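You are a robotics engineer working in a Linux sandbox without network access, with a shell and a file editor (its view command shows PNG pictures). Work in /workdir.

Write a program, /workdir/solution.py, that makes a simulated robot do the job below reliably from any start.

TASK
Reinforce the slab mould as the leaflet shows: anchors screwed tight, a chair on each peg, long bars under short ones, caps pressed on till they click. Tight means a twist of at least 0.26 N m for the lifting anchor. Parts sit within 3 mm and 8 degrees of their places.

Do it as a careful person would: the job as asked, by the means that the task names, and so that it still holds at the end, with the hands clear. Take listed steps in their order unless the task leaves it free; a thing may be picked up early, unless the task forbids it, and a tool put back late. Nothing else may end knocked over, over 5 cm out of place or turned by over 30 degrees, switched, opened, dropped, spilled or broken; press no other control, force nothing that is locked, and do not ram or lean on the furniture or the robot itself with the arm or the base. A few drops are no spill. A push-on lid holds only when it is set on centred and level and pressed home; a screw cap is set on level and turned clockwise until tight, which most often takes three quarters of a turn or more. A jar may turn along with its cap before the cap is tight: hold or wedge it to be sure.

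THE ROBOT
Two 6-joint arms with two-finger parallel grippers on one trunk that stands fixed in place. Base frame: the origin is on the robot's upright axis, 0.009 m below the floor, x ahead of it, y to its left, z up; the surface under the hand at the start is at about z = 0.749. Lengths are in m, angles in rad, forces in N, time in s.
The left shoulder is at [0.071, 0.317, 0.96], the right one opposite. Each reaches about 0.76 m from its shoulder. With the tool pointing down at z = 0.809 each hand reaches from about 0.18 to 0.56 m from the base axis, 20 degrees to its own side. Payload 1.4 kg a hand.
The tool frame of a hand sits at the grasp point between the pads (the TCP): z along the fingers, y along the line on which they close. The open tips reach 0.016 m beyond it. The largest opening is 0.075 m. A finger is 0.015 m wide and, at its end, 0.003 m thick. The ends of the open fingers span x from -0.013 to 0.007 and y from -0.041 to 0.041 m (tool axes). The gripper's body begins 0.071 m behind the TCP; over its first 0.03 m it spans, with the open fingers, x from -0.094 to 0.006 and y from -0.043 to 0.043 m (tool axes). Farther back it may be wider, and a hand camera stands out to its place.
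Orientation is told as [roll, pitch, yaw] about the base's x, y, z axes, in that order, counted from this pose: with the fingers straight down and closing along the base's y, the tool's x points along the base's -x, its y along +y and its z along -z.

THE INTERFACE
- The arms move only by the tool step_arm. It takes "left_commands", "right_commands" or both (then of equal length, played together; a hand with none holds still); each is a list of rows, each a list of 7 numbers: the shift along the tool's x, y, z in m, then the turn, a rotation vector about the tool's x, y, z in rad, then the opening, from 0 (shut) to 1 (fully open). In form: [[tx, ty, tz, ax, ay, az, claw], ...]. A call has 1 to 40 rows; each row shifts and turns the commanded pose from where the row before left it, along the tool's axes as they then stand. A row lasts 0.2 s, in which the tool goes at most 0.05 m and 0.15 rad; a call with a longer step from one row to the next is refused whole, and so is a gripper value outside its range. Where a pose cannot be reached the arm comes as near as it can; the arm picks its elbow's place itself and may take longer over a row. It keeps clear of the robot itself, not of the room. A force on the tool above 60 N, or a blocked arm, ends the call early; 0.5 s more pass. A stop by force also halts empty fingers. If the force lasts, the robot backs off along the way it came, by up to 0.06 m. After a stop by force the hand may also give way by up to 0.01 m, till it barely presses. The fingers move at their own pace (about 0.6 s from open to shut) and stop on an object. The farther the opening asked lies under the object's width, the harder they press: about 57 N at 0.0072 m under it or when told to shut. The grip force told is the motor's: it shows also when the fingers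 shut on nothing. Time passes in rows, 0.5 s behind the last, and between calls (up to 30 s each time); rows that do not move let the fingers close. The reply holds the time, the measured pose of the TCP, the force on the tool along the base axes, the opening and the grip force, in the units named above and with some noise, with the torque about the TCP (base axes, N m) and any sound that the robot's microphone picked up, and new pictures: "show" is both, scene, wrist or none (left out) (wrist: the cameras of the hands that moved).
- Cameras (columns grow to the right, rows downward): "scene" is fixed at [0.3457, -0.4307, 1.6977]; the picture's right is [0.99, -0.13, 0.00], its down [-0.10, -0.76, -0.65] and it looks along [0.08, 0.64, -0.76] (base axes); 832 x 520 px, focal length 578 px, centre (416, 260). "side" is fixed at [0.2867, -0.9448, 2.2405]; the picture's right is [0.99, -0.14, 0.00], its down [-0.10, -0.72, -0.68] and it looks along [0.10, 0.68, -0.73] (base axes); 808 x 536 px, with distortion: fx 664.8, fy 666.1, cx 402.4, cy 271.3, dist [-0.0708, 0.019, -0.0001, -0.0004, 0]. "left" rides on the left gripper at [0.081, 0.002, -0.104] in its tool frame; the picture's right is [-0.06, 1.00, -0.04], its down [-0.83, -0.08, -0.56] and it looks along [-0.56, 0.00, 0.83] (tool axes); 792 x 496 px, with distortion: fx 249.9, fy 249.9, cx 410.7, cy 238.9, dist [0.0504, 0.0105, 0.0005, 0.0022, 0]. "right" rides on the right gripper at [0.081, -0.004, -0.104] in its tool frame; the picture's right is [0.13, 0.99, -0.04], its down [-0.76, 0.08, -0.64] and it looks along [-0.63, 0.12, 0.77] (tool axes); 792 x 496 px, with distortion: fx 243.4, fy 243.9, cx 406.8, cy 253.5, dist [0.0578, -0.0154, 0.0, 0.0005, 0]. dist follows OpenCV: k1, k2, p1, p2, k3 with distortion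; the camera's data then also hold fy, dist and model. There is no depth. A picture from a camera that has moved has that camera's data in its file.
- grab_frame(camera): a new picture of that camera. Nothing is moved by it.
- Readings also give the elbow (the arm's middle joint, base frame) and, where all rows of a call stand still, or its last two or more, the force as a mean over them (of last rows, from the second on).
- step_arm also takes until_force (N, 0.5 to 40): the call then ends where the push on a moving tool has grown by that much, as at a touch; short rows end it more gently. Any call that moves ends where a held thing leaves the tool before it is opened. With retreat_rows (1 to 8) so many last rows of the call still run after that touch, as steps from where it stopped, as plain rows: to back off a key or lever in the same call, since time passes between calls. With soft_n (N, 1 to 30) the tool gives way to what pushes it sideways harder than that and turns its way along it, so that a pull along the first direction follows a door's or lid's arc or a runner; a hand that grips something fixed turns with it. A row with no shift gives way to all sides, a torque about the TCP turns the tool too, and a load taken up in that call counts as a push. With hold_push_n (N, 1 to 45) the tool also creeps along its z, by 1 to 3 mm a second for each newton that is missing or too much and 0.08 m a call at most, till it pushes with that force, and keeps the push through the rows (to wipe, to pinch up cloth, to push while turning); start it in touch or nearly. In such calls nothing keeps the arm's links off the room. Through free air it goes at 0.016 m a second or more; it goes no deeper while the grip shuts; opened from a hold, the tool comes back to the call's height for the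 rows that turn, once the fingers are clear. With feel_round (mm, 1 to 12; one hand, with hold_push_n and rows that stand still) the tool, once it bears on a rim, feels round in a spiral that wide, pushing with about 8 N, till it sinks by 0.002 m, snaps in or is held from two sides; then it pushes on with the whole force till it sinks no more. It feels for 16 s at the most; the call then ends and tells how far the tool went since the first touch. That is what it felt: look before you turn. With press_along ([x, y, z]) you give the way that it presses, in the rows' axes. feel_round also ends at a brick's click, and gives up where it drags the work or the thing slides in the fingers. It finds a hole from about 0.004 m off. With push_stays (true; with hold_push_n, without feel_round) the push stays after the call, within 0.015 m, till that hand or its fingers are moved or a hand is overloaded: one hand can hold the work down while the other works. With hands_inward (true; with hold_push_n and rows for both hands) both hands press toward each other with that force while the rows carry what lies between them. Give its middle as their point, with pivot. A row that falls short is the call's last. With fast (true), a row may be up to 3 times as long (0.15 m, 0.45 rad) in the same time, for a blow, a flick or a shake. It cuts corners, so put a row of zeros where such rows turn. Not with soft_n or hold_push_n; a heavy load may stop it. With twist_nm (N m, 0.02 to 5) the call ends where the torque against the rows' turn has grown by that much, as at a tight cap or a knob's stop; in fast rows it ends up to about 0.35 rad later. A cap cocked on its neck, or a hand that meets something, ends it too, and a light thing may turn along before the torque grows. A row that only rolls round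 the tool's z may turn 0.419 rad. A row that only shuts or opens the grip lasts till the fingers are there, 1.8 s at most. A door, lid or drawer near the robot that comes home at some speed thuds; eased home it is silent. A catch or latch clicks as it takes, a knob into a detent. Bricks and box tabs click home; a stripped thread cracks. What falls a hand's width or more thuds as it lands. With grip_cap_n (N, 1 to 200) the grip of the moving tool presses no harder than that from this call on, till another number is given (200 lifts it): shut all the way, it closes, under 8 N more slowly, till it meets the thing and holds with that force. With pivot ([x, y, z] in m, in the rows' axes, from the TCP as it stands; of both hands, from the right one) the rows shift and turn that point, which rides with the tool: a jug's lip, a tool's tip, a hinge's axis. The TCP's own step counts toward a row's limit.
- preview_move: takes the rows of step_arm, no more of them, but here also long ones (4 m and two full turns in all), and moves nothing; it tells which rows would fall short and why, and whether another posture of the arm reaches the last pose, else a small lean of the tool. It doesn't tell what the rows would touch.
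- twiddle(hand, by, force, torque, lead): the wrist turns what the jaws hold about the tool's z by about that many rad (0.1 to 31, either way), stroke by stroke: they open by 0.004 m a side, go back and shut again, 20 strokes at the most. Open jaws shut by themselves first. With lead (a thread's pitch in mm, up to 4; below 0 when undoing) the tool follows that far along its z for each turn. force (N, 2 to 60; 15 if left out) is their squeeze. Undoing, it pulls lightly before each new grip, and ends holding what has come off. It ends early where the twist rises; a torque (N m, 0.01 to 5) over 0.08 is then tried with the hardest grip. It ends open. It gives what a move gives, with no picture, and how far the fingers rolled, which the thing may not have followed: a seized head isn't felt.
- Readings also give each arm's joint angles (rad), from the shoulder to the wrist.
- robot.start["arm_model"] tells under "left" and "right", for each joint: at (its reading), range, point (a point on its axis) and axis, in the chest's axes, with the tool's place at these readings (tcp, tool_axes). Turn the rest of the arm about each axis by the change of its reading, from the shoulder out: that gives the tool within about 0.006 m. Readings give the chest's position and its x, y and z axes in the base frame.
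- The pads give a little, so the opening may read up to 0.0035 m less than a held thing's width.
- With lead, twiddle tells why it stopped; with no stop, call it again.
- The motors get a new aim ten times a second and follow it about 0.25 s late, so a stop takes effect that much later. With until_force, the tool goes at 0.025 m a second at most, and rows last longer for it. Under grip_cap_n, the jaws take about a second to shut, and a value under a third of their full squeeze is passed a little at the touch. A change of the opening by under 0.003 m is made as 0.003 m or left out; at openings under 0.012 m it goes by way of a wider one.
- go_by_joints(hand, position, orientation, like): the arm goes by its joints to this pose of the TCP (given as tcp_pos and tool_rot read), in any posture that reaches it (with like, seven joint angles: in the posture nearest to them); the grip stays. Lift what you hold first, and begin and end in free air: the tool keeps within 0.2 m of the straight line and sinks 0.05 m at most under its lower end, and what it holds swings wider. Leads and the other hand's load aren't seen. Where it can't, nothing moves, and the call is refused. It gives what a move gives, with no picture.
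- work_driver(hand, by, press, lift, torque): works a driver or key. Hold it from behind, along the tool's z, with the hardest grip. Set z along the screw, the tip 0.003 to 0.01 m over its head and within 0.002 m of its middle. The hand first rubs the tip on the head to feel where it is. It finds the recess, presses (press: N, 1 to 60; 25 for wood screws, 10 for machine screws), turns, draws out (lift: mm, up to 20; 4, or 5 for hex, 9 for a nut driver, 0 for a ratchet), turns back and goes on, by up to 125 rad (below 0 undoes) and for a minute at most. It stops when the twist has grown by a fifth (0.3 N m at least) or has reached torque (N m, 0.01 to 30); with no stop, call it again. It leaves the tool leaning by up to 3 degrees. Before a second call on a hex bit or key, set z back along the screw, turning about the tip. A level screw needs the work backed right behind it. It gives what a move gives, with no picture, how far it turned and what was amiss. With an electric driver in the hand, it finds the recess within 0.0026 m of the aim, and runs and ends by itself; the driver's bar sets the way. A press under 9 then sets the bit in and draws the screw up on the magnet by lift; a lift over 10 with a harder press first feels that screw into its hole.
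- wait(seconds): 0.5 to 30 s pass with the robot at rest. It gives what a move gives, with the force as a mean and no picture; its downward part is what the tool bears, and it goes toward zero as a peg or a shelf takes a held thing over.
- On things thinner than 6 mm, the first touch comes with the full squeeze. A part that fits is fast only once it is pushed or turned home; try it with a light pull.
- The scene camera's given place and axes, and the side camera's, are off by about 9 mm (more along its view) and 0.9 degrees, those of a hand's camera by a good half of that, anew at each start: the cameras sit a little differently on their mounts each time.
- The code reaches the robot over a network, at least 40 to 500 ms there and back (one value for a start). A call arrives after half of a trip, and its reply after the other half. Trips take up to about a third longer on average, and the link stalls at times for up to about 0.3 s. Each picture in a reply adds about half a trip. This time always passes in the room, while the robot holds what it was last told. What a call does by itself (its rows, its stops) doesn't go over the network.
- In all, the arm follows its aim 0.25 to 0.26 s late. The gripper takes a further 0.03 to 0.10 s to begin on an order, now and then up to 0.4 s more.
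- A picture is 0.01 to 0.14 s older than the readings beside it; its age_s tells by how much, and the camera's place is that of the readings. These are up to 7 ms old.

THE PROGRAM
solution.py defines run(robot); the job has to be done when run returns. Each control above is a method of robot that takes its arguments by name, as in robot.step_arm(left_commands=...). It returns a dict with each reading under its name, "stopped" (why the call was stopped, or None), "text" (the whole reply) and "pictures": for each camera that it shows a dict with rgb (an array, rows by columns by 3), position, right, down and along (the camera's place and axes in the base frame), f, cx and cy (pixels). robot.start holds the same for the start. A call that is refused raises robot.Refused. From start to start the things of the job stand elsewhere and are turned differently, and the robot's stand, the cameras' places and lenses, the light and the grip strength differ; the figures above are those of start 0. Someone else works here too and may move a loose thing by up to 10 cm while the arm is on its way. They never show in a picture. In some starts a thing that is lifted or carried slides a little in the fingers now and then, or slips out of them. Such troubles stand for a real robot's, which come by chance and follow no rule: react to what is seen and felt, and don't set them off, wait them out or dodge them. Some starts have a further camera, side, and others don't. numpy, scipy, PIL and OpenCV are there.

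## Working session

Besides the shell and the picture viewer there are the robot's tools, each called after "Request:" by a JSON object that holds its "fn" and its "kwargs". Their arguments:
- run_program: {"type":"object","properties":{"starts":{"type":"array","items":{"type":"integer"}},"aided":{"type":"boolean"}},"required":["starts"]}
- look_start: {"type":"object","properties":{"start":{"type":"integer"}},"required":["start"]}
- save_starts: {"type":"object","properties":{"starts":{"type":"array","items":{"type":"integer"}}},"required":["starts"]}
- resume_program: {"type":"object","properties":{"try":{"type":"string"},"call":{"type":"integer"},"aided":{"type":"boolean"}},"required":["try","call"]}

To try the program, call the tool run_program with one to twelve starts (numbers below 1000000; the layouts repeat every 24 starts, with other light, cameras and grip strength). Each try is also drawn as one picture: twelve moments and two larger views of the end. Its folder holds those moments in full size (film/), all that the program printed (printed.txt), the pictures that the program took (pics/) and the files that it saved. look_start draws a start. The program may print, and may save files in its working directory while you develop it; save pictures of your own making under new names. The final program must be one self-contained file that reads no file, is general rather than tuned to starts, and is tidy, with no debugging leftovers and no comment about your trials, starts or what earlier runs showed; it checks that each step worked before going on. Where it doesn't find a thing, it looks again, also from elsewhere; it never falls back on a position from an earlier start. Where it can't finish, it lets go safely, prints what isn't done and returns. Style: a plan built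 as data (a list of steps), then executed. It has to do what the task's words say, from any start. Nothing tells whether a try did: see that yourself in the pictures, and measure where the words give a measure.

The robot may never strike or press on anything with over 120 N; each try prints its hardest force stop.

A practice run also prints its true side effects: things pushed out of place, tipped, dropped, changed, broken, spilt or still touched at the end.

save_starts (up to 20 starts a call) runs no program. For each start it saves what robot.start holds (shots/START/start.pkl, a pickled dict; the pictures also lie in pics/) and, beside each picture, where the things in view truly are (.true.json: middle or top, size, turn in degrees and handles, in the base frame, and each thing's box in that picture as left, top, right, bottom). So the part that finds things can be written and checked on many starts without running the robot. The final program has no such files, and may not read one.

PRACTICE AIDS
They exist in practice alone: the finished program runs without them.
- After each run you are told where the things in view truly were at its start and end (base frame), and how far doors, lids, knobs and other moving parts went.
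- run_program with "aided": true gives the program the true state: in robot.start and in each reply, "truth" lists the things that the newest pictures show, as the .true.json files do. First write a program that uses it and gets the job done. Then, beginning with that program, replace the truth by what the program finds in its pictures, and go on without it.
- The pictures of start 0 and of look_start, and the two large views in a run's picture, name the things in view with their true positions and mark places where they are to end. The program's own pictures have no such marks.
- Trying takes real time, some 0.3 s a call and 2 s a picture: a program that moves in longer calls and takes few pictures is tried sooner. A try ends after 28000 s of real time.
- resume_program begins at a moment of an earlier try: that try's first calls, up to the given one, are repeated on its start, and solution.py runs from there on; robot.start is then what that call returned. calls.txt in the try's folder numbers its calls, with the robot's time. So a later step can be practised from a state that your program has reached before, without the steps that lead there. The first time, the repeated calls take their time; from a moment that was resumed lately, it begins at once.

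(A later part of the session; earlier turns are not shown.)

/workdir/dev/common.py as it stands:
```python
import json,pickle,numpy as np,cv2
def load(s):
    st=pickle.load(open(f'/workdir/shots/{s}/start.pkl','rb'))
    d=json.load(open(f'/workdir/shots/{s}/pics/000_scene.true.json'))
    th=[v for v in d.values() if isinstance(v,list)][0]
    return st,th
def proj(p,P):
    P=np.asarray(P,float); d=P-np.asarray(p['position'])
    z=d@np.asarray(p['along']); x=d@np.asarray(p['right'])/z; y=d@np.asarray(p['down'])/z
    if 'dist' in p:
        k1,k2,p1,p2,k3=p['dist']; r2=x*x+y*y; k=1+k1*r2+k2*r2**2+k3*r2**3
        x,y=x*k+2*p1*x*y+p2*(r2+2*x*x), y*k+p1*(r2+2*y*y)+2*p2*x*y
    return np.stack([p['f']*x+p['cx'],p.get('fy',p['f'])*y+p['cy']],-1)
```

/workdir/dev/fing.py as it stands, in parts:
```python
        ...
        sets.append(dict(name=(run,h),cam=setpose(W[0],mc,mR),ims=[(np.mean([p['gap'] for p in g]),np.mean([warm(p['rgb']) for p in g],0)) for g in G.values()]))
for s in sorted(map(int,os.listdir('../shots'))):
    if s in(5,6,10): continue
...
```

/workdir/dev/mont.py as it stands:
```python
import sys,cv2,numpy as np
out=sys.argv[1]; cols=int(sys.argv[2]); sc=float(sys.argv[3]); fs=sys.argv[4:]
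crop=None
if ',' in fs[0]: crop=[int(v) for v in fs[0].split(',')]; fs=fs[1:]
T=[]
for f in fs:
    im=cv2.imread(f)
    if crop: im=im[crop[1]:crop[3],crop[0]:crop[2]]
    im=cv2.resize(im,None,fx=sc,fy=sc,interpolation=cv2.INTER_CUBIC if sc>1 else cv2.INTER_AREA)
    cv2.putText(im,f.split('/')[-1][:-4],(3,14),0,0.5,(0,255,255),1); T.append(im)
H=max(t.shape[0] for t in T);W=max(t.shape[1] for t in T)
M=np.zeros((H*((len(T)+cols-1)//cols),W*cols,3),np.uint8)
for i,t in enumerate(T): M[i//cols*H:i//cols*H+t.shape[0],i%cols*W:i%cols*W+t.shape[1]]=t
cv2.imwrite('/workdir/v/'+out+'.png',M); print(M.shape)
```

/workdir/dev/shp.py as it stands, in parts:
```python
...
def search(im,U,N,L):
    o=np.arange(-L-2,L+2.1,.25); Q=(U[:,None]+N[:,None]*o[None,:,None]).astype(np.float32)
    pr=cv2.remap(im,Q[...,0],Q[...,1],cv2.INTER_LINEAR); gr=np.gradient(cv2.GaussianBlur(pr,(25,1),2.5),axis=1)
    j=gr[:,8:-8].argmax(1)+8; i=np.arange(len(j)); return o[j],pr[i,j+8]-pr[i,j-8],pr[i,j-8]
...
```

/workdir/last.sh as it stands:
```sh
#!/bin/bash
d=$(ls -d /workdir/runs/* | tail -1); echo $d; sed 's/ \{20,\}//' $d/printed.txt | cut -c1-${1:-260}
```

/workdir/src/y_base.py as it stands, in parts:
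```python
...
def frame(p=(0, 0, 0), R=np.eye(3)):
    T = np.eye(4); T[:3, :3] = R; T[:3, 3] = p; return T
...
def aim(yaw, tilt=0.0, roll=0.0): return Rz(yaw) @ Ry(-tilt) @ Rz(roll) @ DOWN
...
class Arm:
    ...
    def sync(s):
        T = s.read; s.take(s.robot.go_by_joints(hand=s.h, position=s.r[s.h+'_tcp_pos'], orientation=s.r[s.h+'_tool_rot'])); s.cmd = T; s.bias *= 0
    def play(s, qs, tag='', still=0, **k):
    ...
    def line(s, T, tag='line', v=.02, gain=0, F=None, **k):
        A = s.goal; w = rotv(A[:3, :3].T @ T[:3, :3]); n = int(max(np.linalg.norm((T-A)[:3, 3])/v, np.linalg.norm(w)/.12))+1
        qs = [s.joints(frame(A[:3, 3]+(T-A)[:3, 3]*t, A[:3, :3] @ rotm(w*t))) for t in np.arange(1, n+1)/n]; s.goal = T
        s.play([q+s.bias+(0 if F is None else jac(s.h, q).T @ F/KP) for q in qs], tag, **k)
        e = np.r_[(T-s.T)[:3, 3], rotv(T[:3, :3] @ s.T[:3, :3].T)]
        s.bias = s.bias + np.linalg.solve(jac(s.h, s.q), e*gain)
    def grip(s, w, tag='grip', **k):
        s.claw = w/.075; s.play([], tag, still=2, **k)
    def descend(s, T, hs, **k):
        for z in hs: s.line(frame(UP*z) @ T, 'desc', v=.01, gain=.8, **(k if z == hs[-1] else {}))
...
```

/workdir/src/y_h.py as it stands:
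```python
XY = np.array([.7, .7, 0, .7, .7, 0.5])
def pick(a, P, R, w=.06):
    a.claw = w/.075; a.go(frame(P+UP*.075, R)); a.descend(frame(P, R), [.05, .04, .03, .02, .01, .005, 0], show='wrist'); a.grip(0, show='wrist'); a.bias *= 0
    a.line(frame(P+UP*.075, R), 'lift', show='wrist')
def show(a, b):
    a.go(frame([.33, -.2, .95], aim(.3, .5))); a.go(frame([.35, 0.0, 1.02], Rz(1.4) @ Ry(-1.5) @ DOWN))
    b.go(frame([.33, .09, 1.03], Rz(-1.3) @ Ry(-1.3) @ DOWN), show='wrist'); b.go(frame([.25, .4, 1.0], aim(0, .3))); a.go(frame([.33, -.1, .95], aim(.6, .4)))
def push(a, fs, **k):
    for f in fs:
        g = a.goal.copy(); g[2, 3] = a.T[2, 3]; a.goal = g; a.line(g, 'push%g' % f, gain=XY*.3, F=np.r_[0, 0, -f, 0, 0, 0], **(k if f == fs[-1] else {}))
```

Request:
{"fn": "resume_program", "kwargs": {"try": "runs/016_start10", "call": 301}}

```text
start 10: the program ran to its end; ended at 540 s after 21 calls; force stops 0; side effects: slab cap4 is still touched; picture: runs/017_start10/film.png
truly, at the start (base frame, m): bar chair middle [0.587, -0.092, 0.761], turned -123.0 degrees; bar chair middle [0.691, -0.235, 0.761], turned -152.0 degrees; bar chair middle [0.534, -0.18, 0.761], turned 110.0 degrees; bar chair middle [0.51, -0.402, 0.761], turned -21.0 degrees; bar chair middle [0.268, -0.155, 0.761], turned 79.0 degrees; bar chair middle [0.64, -0.372, 0.761], turned -77.0 degrees; short ribbed bar middle [0.402, 0.482, 0.758], turned -90.0 degrees; short ribbed bar middle [0.402, 0.443, 0.758], turned -90.0 degrees; short ribbed bar middle [0.402, 0.404, 0.758], turned -90.0 degrees; long ribbed bar middle [0.402, 0.364, 0.758], turned -90.0 degrees; long ribbed bar middle [0.402, 0.325, 0.758], turned -90.0 degrees; chair cap middle [0.211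, -0.036, 0.746], turned -106.0 degrees; chair cap middle [0.565, -0.012, 0.746], turned -86.0 degrees; chair cap middle [0.21, -0.143, 0.746], turned 177.0 degrees; chair cap middle [0.404, -0.193, 0.746], turned -13.0 degrees; chair cap middle [0.34, -0.181, 0.746], turned -121.0 degrees
truly, at the end (base frame, m): bar chair middle [0.587, -0.092, 0.761], turned -123.0 degrees; bar chair middle [0.691, -0.235, 0.761], turned -152.0 degrees; bar chair middle [0.534, -0.18, 0.761], turned 110.0 degrees; bar chair middle [0.349, -0.029, 0.852], turned 0.0 degrees; bar chair middle [0.268, -0.155, 0.761], turned 79.0 degrees; bar chair middle [0.64, -0.372, 0.761], turned -77.0 degrees; short ribbed bar middle [0.402, 0.482, 0.758], turned -90.0 degrees; short ribbed bar middle [0.402, 0.443, 0.758], turned -90.0 degrees; short ribbed bar middle [0.402, 0.404, 0.758], turned -90.0 degrees; long ribbed bar middle [0.402, 0.364, 0.758], turned -90.0 degrees; long ribbed bar middle [0.402, 0.325, 0.758], turned -90.0 degrees; chair cap middle [0.211, -0.036, 0.746], turned -106.0 degrees; chair cap middle [0.565, -0.012, 0.746], turned -86.0 degrees; chair cap middle [0.21, -0.143, 0.746], turned 177.0 degrees; chair cap middle [0.404, -0.193, 0.746], turned -13.0 degrees; chair cap middle [0.348, -0.03, 0.876], turned -88.0 degrees
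```

```bash
cd /workdir; ./last.sh 200| grep -B1 -E "push|keys"; python dev/mont.py a 4 2 300,100,500,330 runs/017_start10/pics/*.png
```

```text
9 grip z 811.7 [0.2, -0.4, -0.3] [-0.1, -0.1, 0.2] F [0.4, -0.6, 0.7] [0.0, 0.01, 0.0] g 0.0377 54.0 
10 push0 z 811.7 [0.2, -0.4, 0.0] [-0.1, -0.1, 0.2] F [0.6, -0.4, 2.3] [-0.03, -0.01, 0.03] g 0.0377 54.4 
11 push-1 z 811.8 [-0.0, -0.2, 0.1] [-0.1, -0.1, 0.2] F [-0.3, -0.8, 0.8] [0.0, -0.03, -0.02] g 0.0377 53.8 
12 push-2 z 811.8 [0.2, -0.3, 0.0] [-0.1, -0.0, 0.0] F [-1.6, -1.8, 0.2] [0.0, -0.03, -0.01] g 0.0377 54.0 
13 push-3 z 811.9 [-0.3, 0.2, 0.1] [-0.1, -0.1, 0.2] F [-0.3, -1.2, 1.6] [0.08, -0.06, 0.02] g 0.0377 54.1 
14 push-4 z 812.2 [-0.1, -0.1, 0.3] [-0.1, -0.1, 0.2] F [-0.5, -0.3, -0.3] [0.08, -0.04, 0.01] g 0.0377 54.1 
15 push-5 z 812.2 [0.2, -0.3, 0.0] [0.1, -0.1, 0.2] F [1.0, -0.1, -0.3] [-0.01, -0.03, -0.02] g 0.0377 54.3 
16 push-6 z 812.6 [-0.5, -0.1, 0.4] [0.0, -0.0, 0.2] F [1.2, -0.8, -1.7] [0.01, -0.04, 0.0] g 0.0377 53.7 
17 push-8 z 815.2 [-0.0, 0.2, 2.6] [-0.1, -0.1, 0.2] F [1.2, 0.6, -2.4] [0.01, 0.01, 0.03] g 0.0377 53.8 
18 push-10 z 823.1 [2.6, 2.1, 7.9] [0.6, -0.5, 0.1] F [0.3, 0.6, -1.5] [-0.04, -0.07, -0.01] g 0.0377 53.8 
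19 push-12 z 836.5 [3.3, 4.5, 13.5] [1.5, -1.3, 0.2] F [1.6, 1.2, -1.8] [0.04, -0.03, -0.01] g 0.0377 54.4 
20 push-15 z 855.8 [4.0, 4.6, 19.3] [1.6, -1.5, 0.1] F [2.1, 1.9, -1.2] [-0.03, -0.05, 0.02] g 0.0377 54.0 
21 push-18 z 882.7 [3.9, 4.8, 26.9] [1.8, -1.6, 0.1] F [-0.4, -0.5, -2.0] [0.02, -0.04, 0.02] g 0.0377 53.7 
(920, 1600, 3)
```

View /workdir/v/a.png

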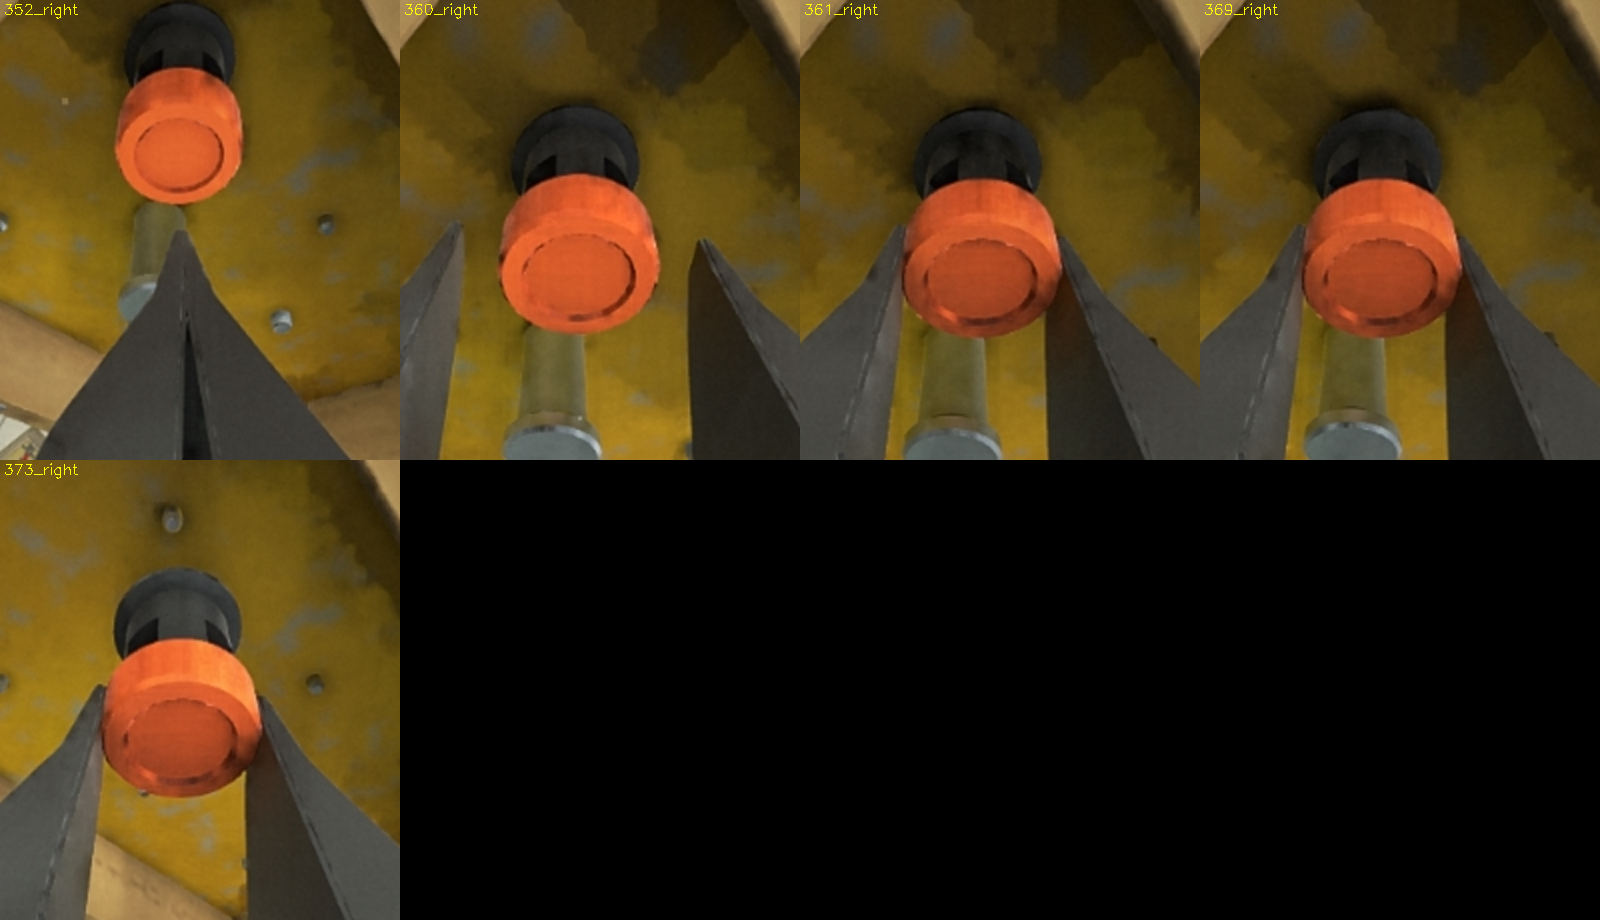

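```bash
cd /workdir; cat > src/y5.py <<'E'
def main(robot):
    a = Arm(robot, 'right'); a.sync(); a.grip(0.06)
    P = np.array([.3447, -.0353, .798+.008]); R = aim(.75, .1)
    a.descend(frame(P, R), [.035, .025, .016, .008, .004, 0]); a.grip(0, show='wrist')
    for f in (3, 7, 11, 15, 20, 26, 33, 40):
        a.bias *= 0; push(a, [2, f], still=4, show='wrist'); push(a, [0]); a.bias *= 0
        g = frame(P+UP*.005, R)
        for i in range(14):
            a.line(g, 'up', gain=.5)
            if a.T[2, 3] > P[2]+.0035: break
        a.play([], 'look', still=1, show='wrist')
E
cat src/y_base.py src/y_h.py src/y5.py > solution.py
```

```text
(no output)
```

Request:
{"fn": "resume_program", "kwargs": {"try": "runs/015_start10", "call": 277}}

```text
start 10: the program ran to its end; ended at 581 s after 79 calls; force stops 0; side effects: slab cap4 is still touched; picture: runs/018_start10/film.png
truly, at the start (base frame, m): bar chair middle [0.587, -0.092, 0.761], turned -123.0 degrees; bar chair middle [0.691, -0.235, 0.761], turned -152.0 degrees; bar chair middle [0.534, -0.18, 0.761], turned 110.0 degrees; bar chair middle [0.51, -0.402, 0.761], turned -21.0 degrees; bar chair middle [0.268, -0.155, 0.761], turned 79.0 degrees; bar chair middle [0.64, -0.372, 0.761], turned -77.0 degrees; short ribbed bar middle [0.402, 0.482, 0.758], turned -90.0 degrees; short ribbed bar middle [0.402, 0.443, 0.758], turned -90.0 degrees; short ribbed bar middle [0.402, 0.404, 0.758], turned -90.0 degrees; long ribbed bar middle [0.402, 0.364, 0.758], turned -90.0 degrees; long ribbed bar middle [0.402, 0.325, 0.758], turned -90.0 degrees; chair cap middle [0.211, -0.036, 0.746], turned -106.0 degrees; chair cap middle [0.565, -0.012, 0.746], turned -86.0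 degrees; chair cap middle [0.21, -0.143, 0.746], turned 177.0 degrees; chair cap middle [0.404, -0.193, 0.746], turned -13.0 degrees; chair cap middle [0.34, -0.181, 0.746], turned -121.0 degrees
truly, at the end (base frame, m): bar chair middle [0.587, -0.092, 0.761], turned -123.0 degrees; bar chair middle [0.691, -0.235, 0.761], turned -152.0 degrees; bar chair middle [0.534, -0.18, 0.761], turned 110.0 degrees; bar chair middle [0.343, -0.036, 0.788], turned 0.0 degrees; bar chair middle [0.268, -0.155, 0.761], turned 79.0 degrees; bar chair middle [0.64, -0.372, 0.761], turned -77.0 degrees; short ribbed bar middle [0.402, 0.482, 0.758], turned -90.0 degrees; short ribbed bar middle [0.402, 0.443, 0.758], turned -90.0 degrees; short ribbed bar middle [0.402, 0.404, 0.758], turned -90.0 degrees; long ribbed bar middle [0.402, 0.364, 0.758], turned -90.0 degrees; long ribbed bar middle [0.402, 0.325, 0.758], turned -90.0 degrees; chair cap middle [0.211, -0.036, 0.746], turned -106.0 degrees; chair cap middle [0.565, -0.012, 0.746], turned -86.0 degrees; chair cap middle [0.21, -0.143, 0.746], turned 177.0 degrees; chair cap middle [0.404, -0.193, 0.746], turned -13.0 degrees; chair cap middle [0.343, -0.036, 0.812], turned -88.0 degrees
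```

```bash
cd /workdir; ./last.sh 200| grep -E "push[1-9][0-9]|push[37]|look|\['"; python - <<'E'
import pickle,cv2,numpy as np,re
L=pickle.load(open('/workdir/runs/018_start10/log.pkl','rb'));T=[]
for r in L[1:]:
    if re.search('click|sound|hear|micro',r['text']): print(r['tag'],r['text'][-200:])
    if 'right' in r['pictures']:
        im=cv2.imdecode(r['pictures']['right']['rgb'],1)[130:310,330:480,::-1]; im=cv2.resize((255*(im/255)**.6).astype(np.uint8),None,fx=1.2,fy=1.2); cv2.putText(im,r['tag'],(2,12),0,.5,(255,255,255)); T.append(im)
cv2.imwrite('/workdir/v/a.png',np.vstack([np.hstack(T[1::2]),np.hstack(T[2::2])]))
E
```

```text
11 push3 z 805.0 [0.9, 0.5, -0.1] [0.0, -0.2, -0.0] F [0.2, 0.2, 1.2] [0.01, 0.02, -0.01] g 0.0377 53.9 
17 look z 809.8 [0.2, -0.4, -1.2] [-0.0, 0.0, 0.0] F [1.2, 0.8, -2.1] [0.04, -0.04, -0.01] g 0.0377 54.0 
19 push7 z 804.5 [0.4, -0.5, -4.3] [-0.2, -0.2, -0.1] F [0.6, 0.1, 4.7] [0.05, 0.01, -0.03] g 0.0377 54.0 
25 look z 810.0 [0.3, 0.1, -1.0] [-0.2, 0.1, -0.0] F [1.6, 1.8, -0.7] [0.01, -0.04, -0.01] g 0.0377 54.1 
27 push11 z 804.0 [0.2, -0.6, -3.4] [-0.1, -0.2, -0.0] F [0.5, -0.8, 8.8] [0.04, 0.1, 0.01] g 0.0377 54.2 
35 look z 810.6 [0.2, -0.6, -0.4] [-0.3, 0.0, -0.1] F [1.1, 1.3, -0.9] [0.01, -0.06, -0.01] g 0.0377 54.5 
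37 push15 z 803.9 [0.3, -1.0, -6.0] [-0.4, -0.1, 0.1] F [0.5, -0.3, 11.2] [0.0, 0.01, -0.03] g 0.0377 54.4 
45 look z 810.1 [-0.1, -0.5, -0.9] [-0.3, 0.0, -0.0] F [0.0, 0.7, -2.1] [0.03, -0.07, 0.01] g 0.0377 54.0 
47 push20 z 803.3 [0.4, -1.1, -6.1] [-0.4, -0.1, -0.0] F [2.3, 2.0, 16.8] [0.01, 0.05, 0.05] g 0.0377 53.9 
54 look z 809.6 [0.5, -0.4, -1.4] [-0.1, 0.0, -0.0] F [1.0, 0.4, -1.8] [0.0, 0.01, -0.02] g 0.0377 54.2 
56 push26 z 802.3 [0.0, -1.1, -6.3] [-0.4, -0.1, -0.1] F [-0.4, -0.1, 21.2] [0.0, 0.0, 0.02] g 0.0377 53.4 
62 look z 809.5 [0.1, -0.1, -1.5] [-0.4, 0.1, -0.1] F [-0.4, 0.6, -2.8] [0.03, -0.06, -0.03] g 0.0377 54.0 
64 push33 z 798.8 [-2.0, -3.3, -7.6] [-1.1, 0.4, -0.0] F [1.1, 1.3, 29.0] [0.01, -0.04, 0.02] g 0.0377 54.4 
71 look z 809.9 [0.1, -0.5, -1.1] [-0.3, 0.1, -0.1] F [0.1, 0.4, -2.1] [0.06, -0.09, 0.02] g 0.0377 54.0 
73 push40 z 796.0 [-2.7, -4.3, -11.8] [-1.3, 0.7, -0.1] F [0.0, 1.4, 33.1] [0.03, -0.08, -0.01] g 0.0377 53.8 
79 look z 811.3 [-0.7, -0.8, 0.3] [-0.4, 0.2, -0.0] F [0.3, 0.5, -0.3] [0.01, -0.04, 0.0] g 0.0377 53.5 
```

View /workdir/v/a.png

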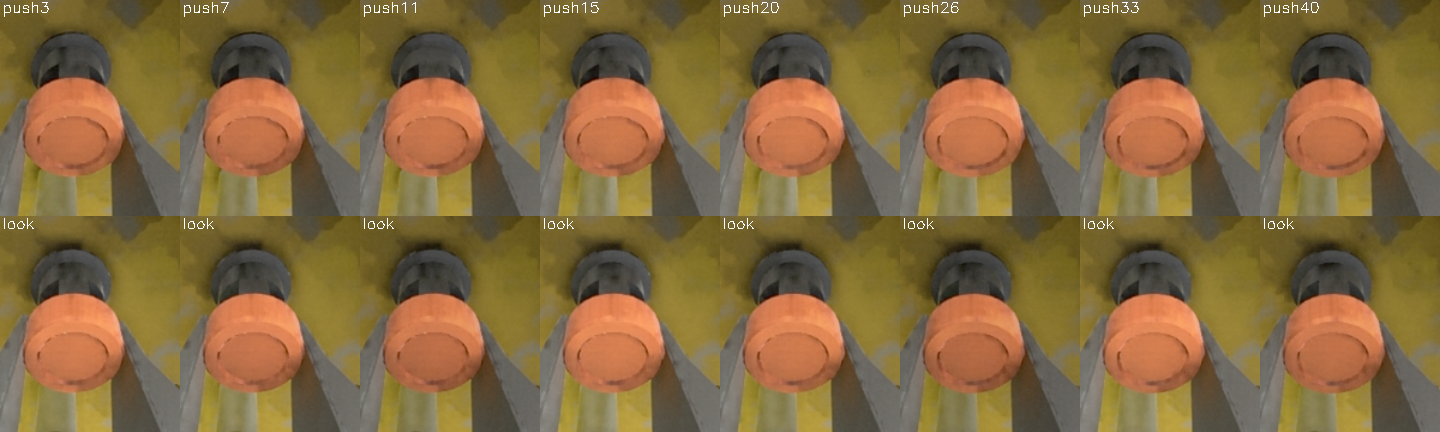

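```bash
cd /workdir; cat > src/y5.py <<'E'
def main(robot):
    a = Arm(robot, 'right'); a.sync()
    P = np.array([.3462, -.0325, .819]); R = aim(.75)
    a.descend(frame(P, R), [.03, .025, .02, .016, .012, .009, .006, .004, .002]); push(a, [1, 2, 2]); a.grip(0.06); a.bias *= 0
    P = np.array([.3447, -.0353, .798+.008]); R = aim(.75, .1)
    a.descend(frame(P, R), [.016, .012, .008, .004, 0]); a.grip(0, show='wrist')
    for f in (3, 7, 10, 13, 16, 20, 26, 33):
        a.bias *= 0; push(a, [2, 3, f], still=4, show='wrist'); push(a, [0]); a.bias *= 0
        g = frame(P+UP*.005, R)
        for i in range(14):
            a.line(g, 'up', gain=.5)
            if a.T[2, 3] > P[2]+.0035: break
        a.play([], 'look', still=1, show='wrist')
E
cat src/y_base.py src/y_h.py src/y5.py > solution.py
```

```text
(no output)
```

Request:
{"fn": "resume_program", "kwargs": {"try": "runs/015_start10", "call": 234}}

```text
start 10: the program ran to its end; ended at 524 s after 70 calls; force stops 0; side effects: slab cap4 is still touched; picture: runs/019_start10/film.png
truly, at the start (base frame, m): bar chair middle [0.587, -0.092, 0.761], turned -123.0 degrees; bar chair middle [0.691, -0.235, 0.761], turned -152.0 degrees; bar chair middle [0.534, -0.18, 0.761], turned 110.0 degrees; bar chair middle [0.51, -0.402, 0.761], turned -21.0 degrees; bar chair middle [0.268, -0.155, 0.761], turned 79.0 degrees; bar chair middle [0.64, -0.372, 0.761], turned -77.0 degrees; short ribbed bar middle [0.402, 0.482, 0.758], turned -90.0 degrees; short ribbed bar middle [0.402, 0.443, 0.758], turned -90.0 degrees; short ribbed bar middle [0.402, 0.404, 0.758], turned -90.0 degrees; long ribbed bar middle [0.402, 0.364, 0.758], turned -90.0 degrees; long ribbed bar middle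 [0.402, 0.325, 0.758], turned -90.0 degrees; chair cap middle [0.211, -0.036, 0.746], turned -106.0 degrees; chair cap middle [0.565, -0.012, 0.746], turned -86.0 degrees; chair cap middle [0.21, -0.143, 0.746], turned 177.0 degrees; chair cap middle [0.404, -0.193, 0.746], turned -13.0 degrees; chair cap middle [0.34, -0.181, 0.746], turned -121.0 degrees
truly, at the end (base frame, m): bar chair middle [0.587, -0.092, 0.761], turned -123.0 degrees; bar chair middle [0.691, -0.235, 0.761], turned -152.0 degrees; bar chair middle [0.534, -0.18, 0.761], turned 110.0 degrees; bar chair middle [0.345, -0.035, 0.784], turned -3.0 degrees; bar chair middle [0.268, -0.155, 0.761], turned 79.0 degrees; bar chair middle [0.64, -0.372, 0.761], turned -77.0 degrees; short ribbed bar middle [0.402, 0.482, 0.758], turned -90.0 degrees; short ribbed bar middle [0.402, 0.443, 0.758], turned -90.0 degrees; short ribbed bar middle [0.402, 0.404, 0.758], turned -90.0 degrees; long ribbed bar middle [0.402, 0.364, 0.758], turned -90.0 degrees; long ribbed bar middle [0.402, 0.325, 0.758], turned -90.0 degrees; chair cap middle [0.211, -0.036, 0.746], turned -106.0 degrees; chair cap middle [0.565, -0.012, 0.746], turned -86.0 degrees; chair cap middle [0.21, -0.143, 0.746], turned 177.0 degrees; chair cap middle [0.404, -0.193, 0.746], turned -13.0 degrees; chair cap middle [0.345, -0.034, 0.808], turned -87.0 degrees
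```

```bash
cd /workdir; ./last.sh 200| sed -n '7,14p';  ./last.sh 200| grep -E "push[1-9][0-9]|push[37]|\['"; python - <<'E'
import pickle,cv2,numpy as np,re
L=pickle.load(open('/workdir/runs/019_start10/log.pkl','rb'));T=[]
for r in L[1:]:
    if re.search('click|sound|hear|micro',r['text']): print(r['tag'],r['text'][-200:])
    if 'right' in r['pictures']:
        im=cv2.imdecode(r['pictures']['right']['rgb'],1)[130:310,330:480,::-1]; im=cv2.resize((255*(im/255)**.6).astype(np.uint8),None,fx=1.2,fy=1.2); cv2.putText(im,r['tag'],(2,12),0,.5,(255,255,255)); T.append(im)
cv2.imwrite('/workdir/v/a.png',np.vstack([np.hstack(T[1::2]),np.hstack(T[2::2])]))
E
```

```text
7 desc z 828.2 [-0.2, -0.8, 0.2] [-0.0, 0.1, 0.5] F [-0.6, 0.2, 1.2] [-0.03, 0.0, 0.0] g 0.0378 53.8 
8 desc z 825.5 [0.6, -0.1, 0.5] [0.1, 0.0, 0.3] F [0.2, -0.5, 1.4] [-0.05, 0.03, -0.03] g 0.0378 53.9 
9 desc z 821.0 [-0.4, -0.9, -2.0] [-0.3, 0.3, -0.0] F [-1.4, -1.4, -0.2] [0.01, 0.0, 0.05] g 0.0378 54.1 
10 desc z 820.4 [0.1, 0.9, -0.6] [-0.0, -0.0, 0.1] F [1.0, 0.5, 2.0] [0.0, 0.05, 0.05] g 0.0378 53.6 
11 push1 z 820.3 [0.4, 0.6, -0.1] [-0.0, -0.0, 0.1] F [4.4, 2.9, 3.3] [-0.02, 0.11, 0.0] g 0.0378 54.1 
12 push2 z 820.1 [0.2, 0.8, -0.2] [0.1, 0.0, 0.1] F [2.7, 2.2, 4.6] [-0.09, 0.05, 0.02] g 0.0378 53.4 
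13 push2 z 820.1 [0.2, 0.8, 0.0] [0.1, 0.0, 0.1] F [2.6, 2.1, 3.3] [-0.1, 0.04, 0.0] g 0.0378 53.7 
14 grip z 816.6 [-0.9, -0.6, -3.5] [-0.0, 0.1, 0.1] F [0.3, -0.6, 0.6] [-0.04, 0.02, 0.0] g 0.0598 0.0 
22 push3 z 810.1 [-0.1, -0.0, -0.1] [0.2, -0.3, 0.2] F [-1.6, -0.9, 2.0] [-0.02, 0.0, -0.01] g 0.0377 54.1 
23 push3 z 810.1 [-0.1, -0.0, 0.0] [0.2, -0.3, 0.2] F [-0.9, -0.9, 2.0] [0.0, -0.02, -0.02] g 0.0377 53.9 
28 push3 z 810.8 [0.7, -0.6, -0.9] [0.1, -0.2, 0.1] F [-1.1, 0.3, 0.3] [0.0, -0.03, -0.06] g 0.0377 54.0 
29 push7 z 808.9 [-0.8, -0.9, -1.9] [-0.3, -0.0, 0.1] F [-0.7, -0.4, 5.8] [0.11, -0.07, 0.01] g 0.0377 54.4 
34 push3 z 809.9 [0.1, -0.5, -0.1] [-0.1, -0.1, 0.2] F [0.5, 0.3, 2.9] [0.0, -0.05, 0.02] g 0.0377 53.6 
35 push10 z 808.8 [-0.3, -0.9, -1.1] [-0.2, -0.1, 0.1] F [-0.8, -0.2, 6.6] [0.05, -0.05, 0.01] g 0.0377 53.9 
40 push3 z 810.2 [0.5, -0.6, -0.0] [-0.1, -0.1, 0.2] F [0.8, 0.4, 2.5] [0.01, -0.01, 0.02] g 0.0377 53.9 
41 push13 z 808.1 [-0.7, -0.9, -2.1] [-0.3, -0.0, 0.1] F [1.6, 0.3, 12.3] [0.16, -0.18, 0.03] g 0.0377 53.4 
46 push3 z 809.9 [0.4, -0.6, -0.0] [-0.1, -0.1, 0.0] F [1.2, 0.2, 3.8] [0.04, 0.01, 0.0] g 0.0377 54.4 
47 push16 z 807.7 [-0.6, -1.9, -2.3] [-0.5, 0.0, 0.0] F [-0.2, 0.3, 14.0] [0.15, -0.1, -0.04] g 0.0377 54.0 
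52 push3 z 809.9 [0.1, -0.2, -0.0] [-0.2, -0.1, 0.1] F [1.8, 1.3, 3.8] [0.02, -0.05, 0.04] g 0.0377 53.8 
53 push20 z 807.1 [-0.6, -2.2, -2.9] [-0.7, 0.0, 0.1] F [-1.9, -1.2, 16.9] [0.23, -0.24, 0.02] g 0.0377 54.1 
58 push3 z 809.8 [0.4, -1.3, -0.2] [-0.2, -0.2, 0.0] F [-1.0, -0.1, 2.7] [0.05, -0.06, 0.01] g 0.0377 54.3 
59 push26 z 806.5 [-1.0, -2.7, -3.3] [-0.8, 0.2, 0.1] F [-0.2, -0.9, 22.8] [0.21, -0.26, -0.01] g 0.0377 53.6 
64 push3 z 809.6 [0.1, -1.7, -0.3] [-0.3, -0.0, -0.0] F [-2.8, -1.5, 3.1] [-0.03, -0.07, -0.04] g 0.0377 53.6 
65 push33 z 800.8 [-3.7, -4.5, -8.8] [-1.2, 0.5, 0.1] F [-0.2, -1.6, 27.7] [0.41, -0.01, -0.01] g 0.0377 53.9 ['heard: snap']
push33 174, 1.166]
right joints allow a turn about the tool's z of: [2.094, -2.094]
chest position: [-0.0002, -0.0001, 0.96]
chest axes: [[1.0, 0.0, 0.0003], [0.0, 1.0, 0.0], [-0.0003, 0.0, 1.0]]
heard: snapTraceback (most recent call last):
  File "<stdin>", line 7, in <module>
    return _nx.concatenate(arrs, 0, dtype=dtype, casting=casting)
           ~~~~~~~~~~~~~~~^^^^^^^^^^^^^^^^^^^^^^^^^^^^^^^^^^^^^^^
ValueError: all the input array dimensions except for the concatenation axis must match exactly, but along dimension 1, the array at index 0 has size 1620 and the array at index 1 has size 1440
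```

View /workdir/v/a.png

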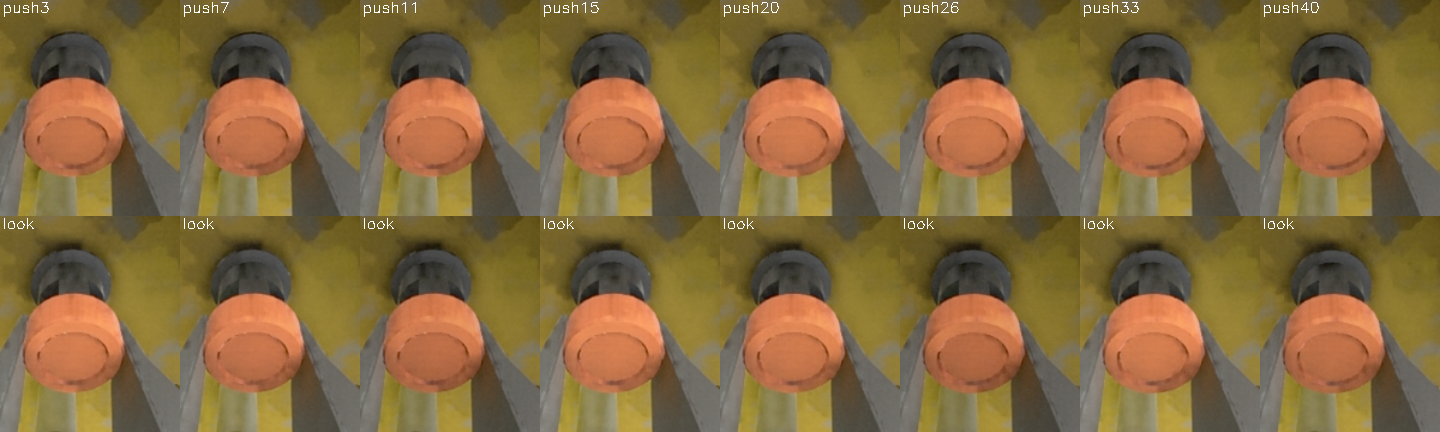

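```bash
cd /workdir/dev; python - <<'E'
from common import *
import os
for s in sorted(map(int,os.listdir('../shots'))):
    st,th=load(s); o=[]
    for t in th:
        c=np.array(t['centre']); d=[np.hypot(c[0]-.06,c[1]-y) for y in(.3,-.3)]
        if min(d)>.645 or min(d)<.17: o.append('%s(%.2f,%.2f) %.3f/%.3f y%d'%(t['name'].replace('bar chair','chair').replace('chair cap','cap').replace(' ribbed bar',''),*c[:2],*d,t['yaw']))
    if o: print(s,'; '.join(o))
E
```

```text
0 chair(0.66,0.01) 0.666/0.670 y-113; chair(0.77,0.16) 0.719/0.845 y-152
2 chair(0.70,-0.17) 0.792/0.652 y131; cap(0.74,-0.36) 0.950/0.686 y-123
4 short(0.76,0.19) 0.705/0.851 y-123; short(0.73,0.15) 0.688/0.812 y-123; short(0.71,0.12) 0.675/0.773 y-123; long(0.69,0.08) 0.663/0.735 y-123; long(0.66,0.05) 0.655/0.697 y-123
6 chair(0.69,-0.14) 0.771/0.651 y-22
8 chair(0.73,-0.20) 0.842/0.681 y112; cap(0.71,-0.44) 0.986/0.664 y80
9 cap(0.66,-0.57) 1.055/0.654 y-173
12 cap(0.20,-0.25) 0.569/0.146 y162
13 chair(0.60,-0.67) 1.114/0.657 y-105
14 chair(0.65,-0.02) 0.669/0.655 y157
15 cap(0.67,-0.02) 0.691/0.674 y-158
16 cap(0.72,-0.07) 0.757/0.703 y-46
18 chair(0.68,-0.01) 0.690/0.679 y-165; chair(0.80,-0.24) 0.917/0.740 y112; cap(0.70,-0.17) 0.795/0.653 y35
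19 cap(0.68,-0.01) 0.690/0.679 y-164
20 chair(0.66,0.06) 0.649/0.699 y118; chair(0.64,-0.02) 0.664/0.646 y114; cap(0.74,-0.31) 0.917/0.685 y56
22 chair(0.71,0.10) 0.676/0.763 y52; cap(0.71,0.01) 0.711/0.719 y-35
23 cap(0.18,-0.25) 0.567/0.130 y-4
24 chair(0.66,0.01) 0.666/0.670 y-113; chair(0.77,0.16) 0.719/0.845 y-152
28 short(0.76,0.19) 0.705/0.851 y-123; short(0.73,0.15) 0.688/0.812 y-123; short(0.71,0.12) 0.675/0.773 y-123; long(0.69,0.08) 0.663/0.735 y-123; long(0.66,0.05) 0.655/0.697 y-123
42 chair(0.68,-0.01) 0.690/0.679 y-165; chair(0.80,-0.24) 0.917/0.740 y112; cap(0.70,-0.17) 0.795/0.653 y35
48 chair(0.66,0.01) 0.666/0.670 y-113; chair(0.77,0.16) 0.719/0.845 y-152
66 chair(0.68,-0.01) 0.690/0.679 y-165; chair(0.80,-0.24) 0.917/0.740 y112; cap(0.70,-0.17) 0.795/0.653 y35
```

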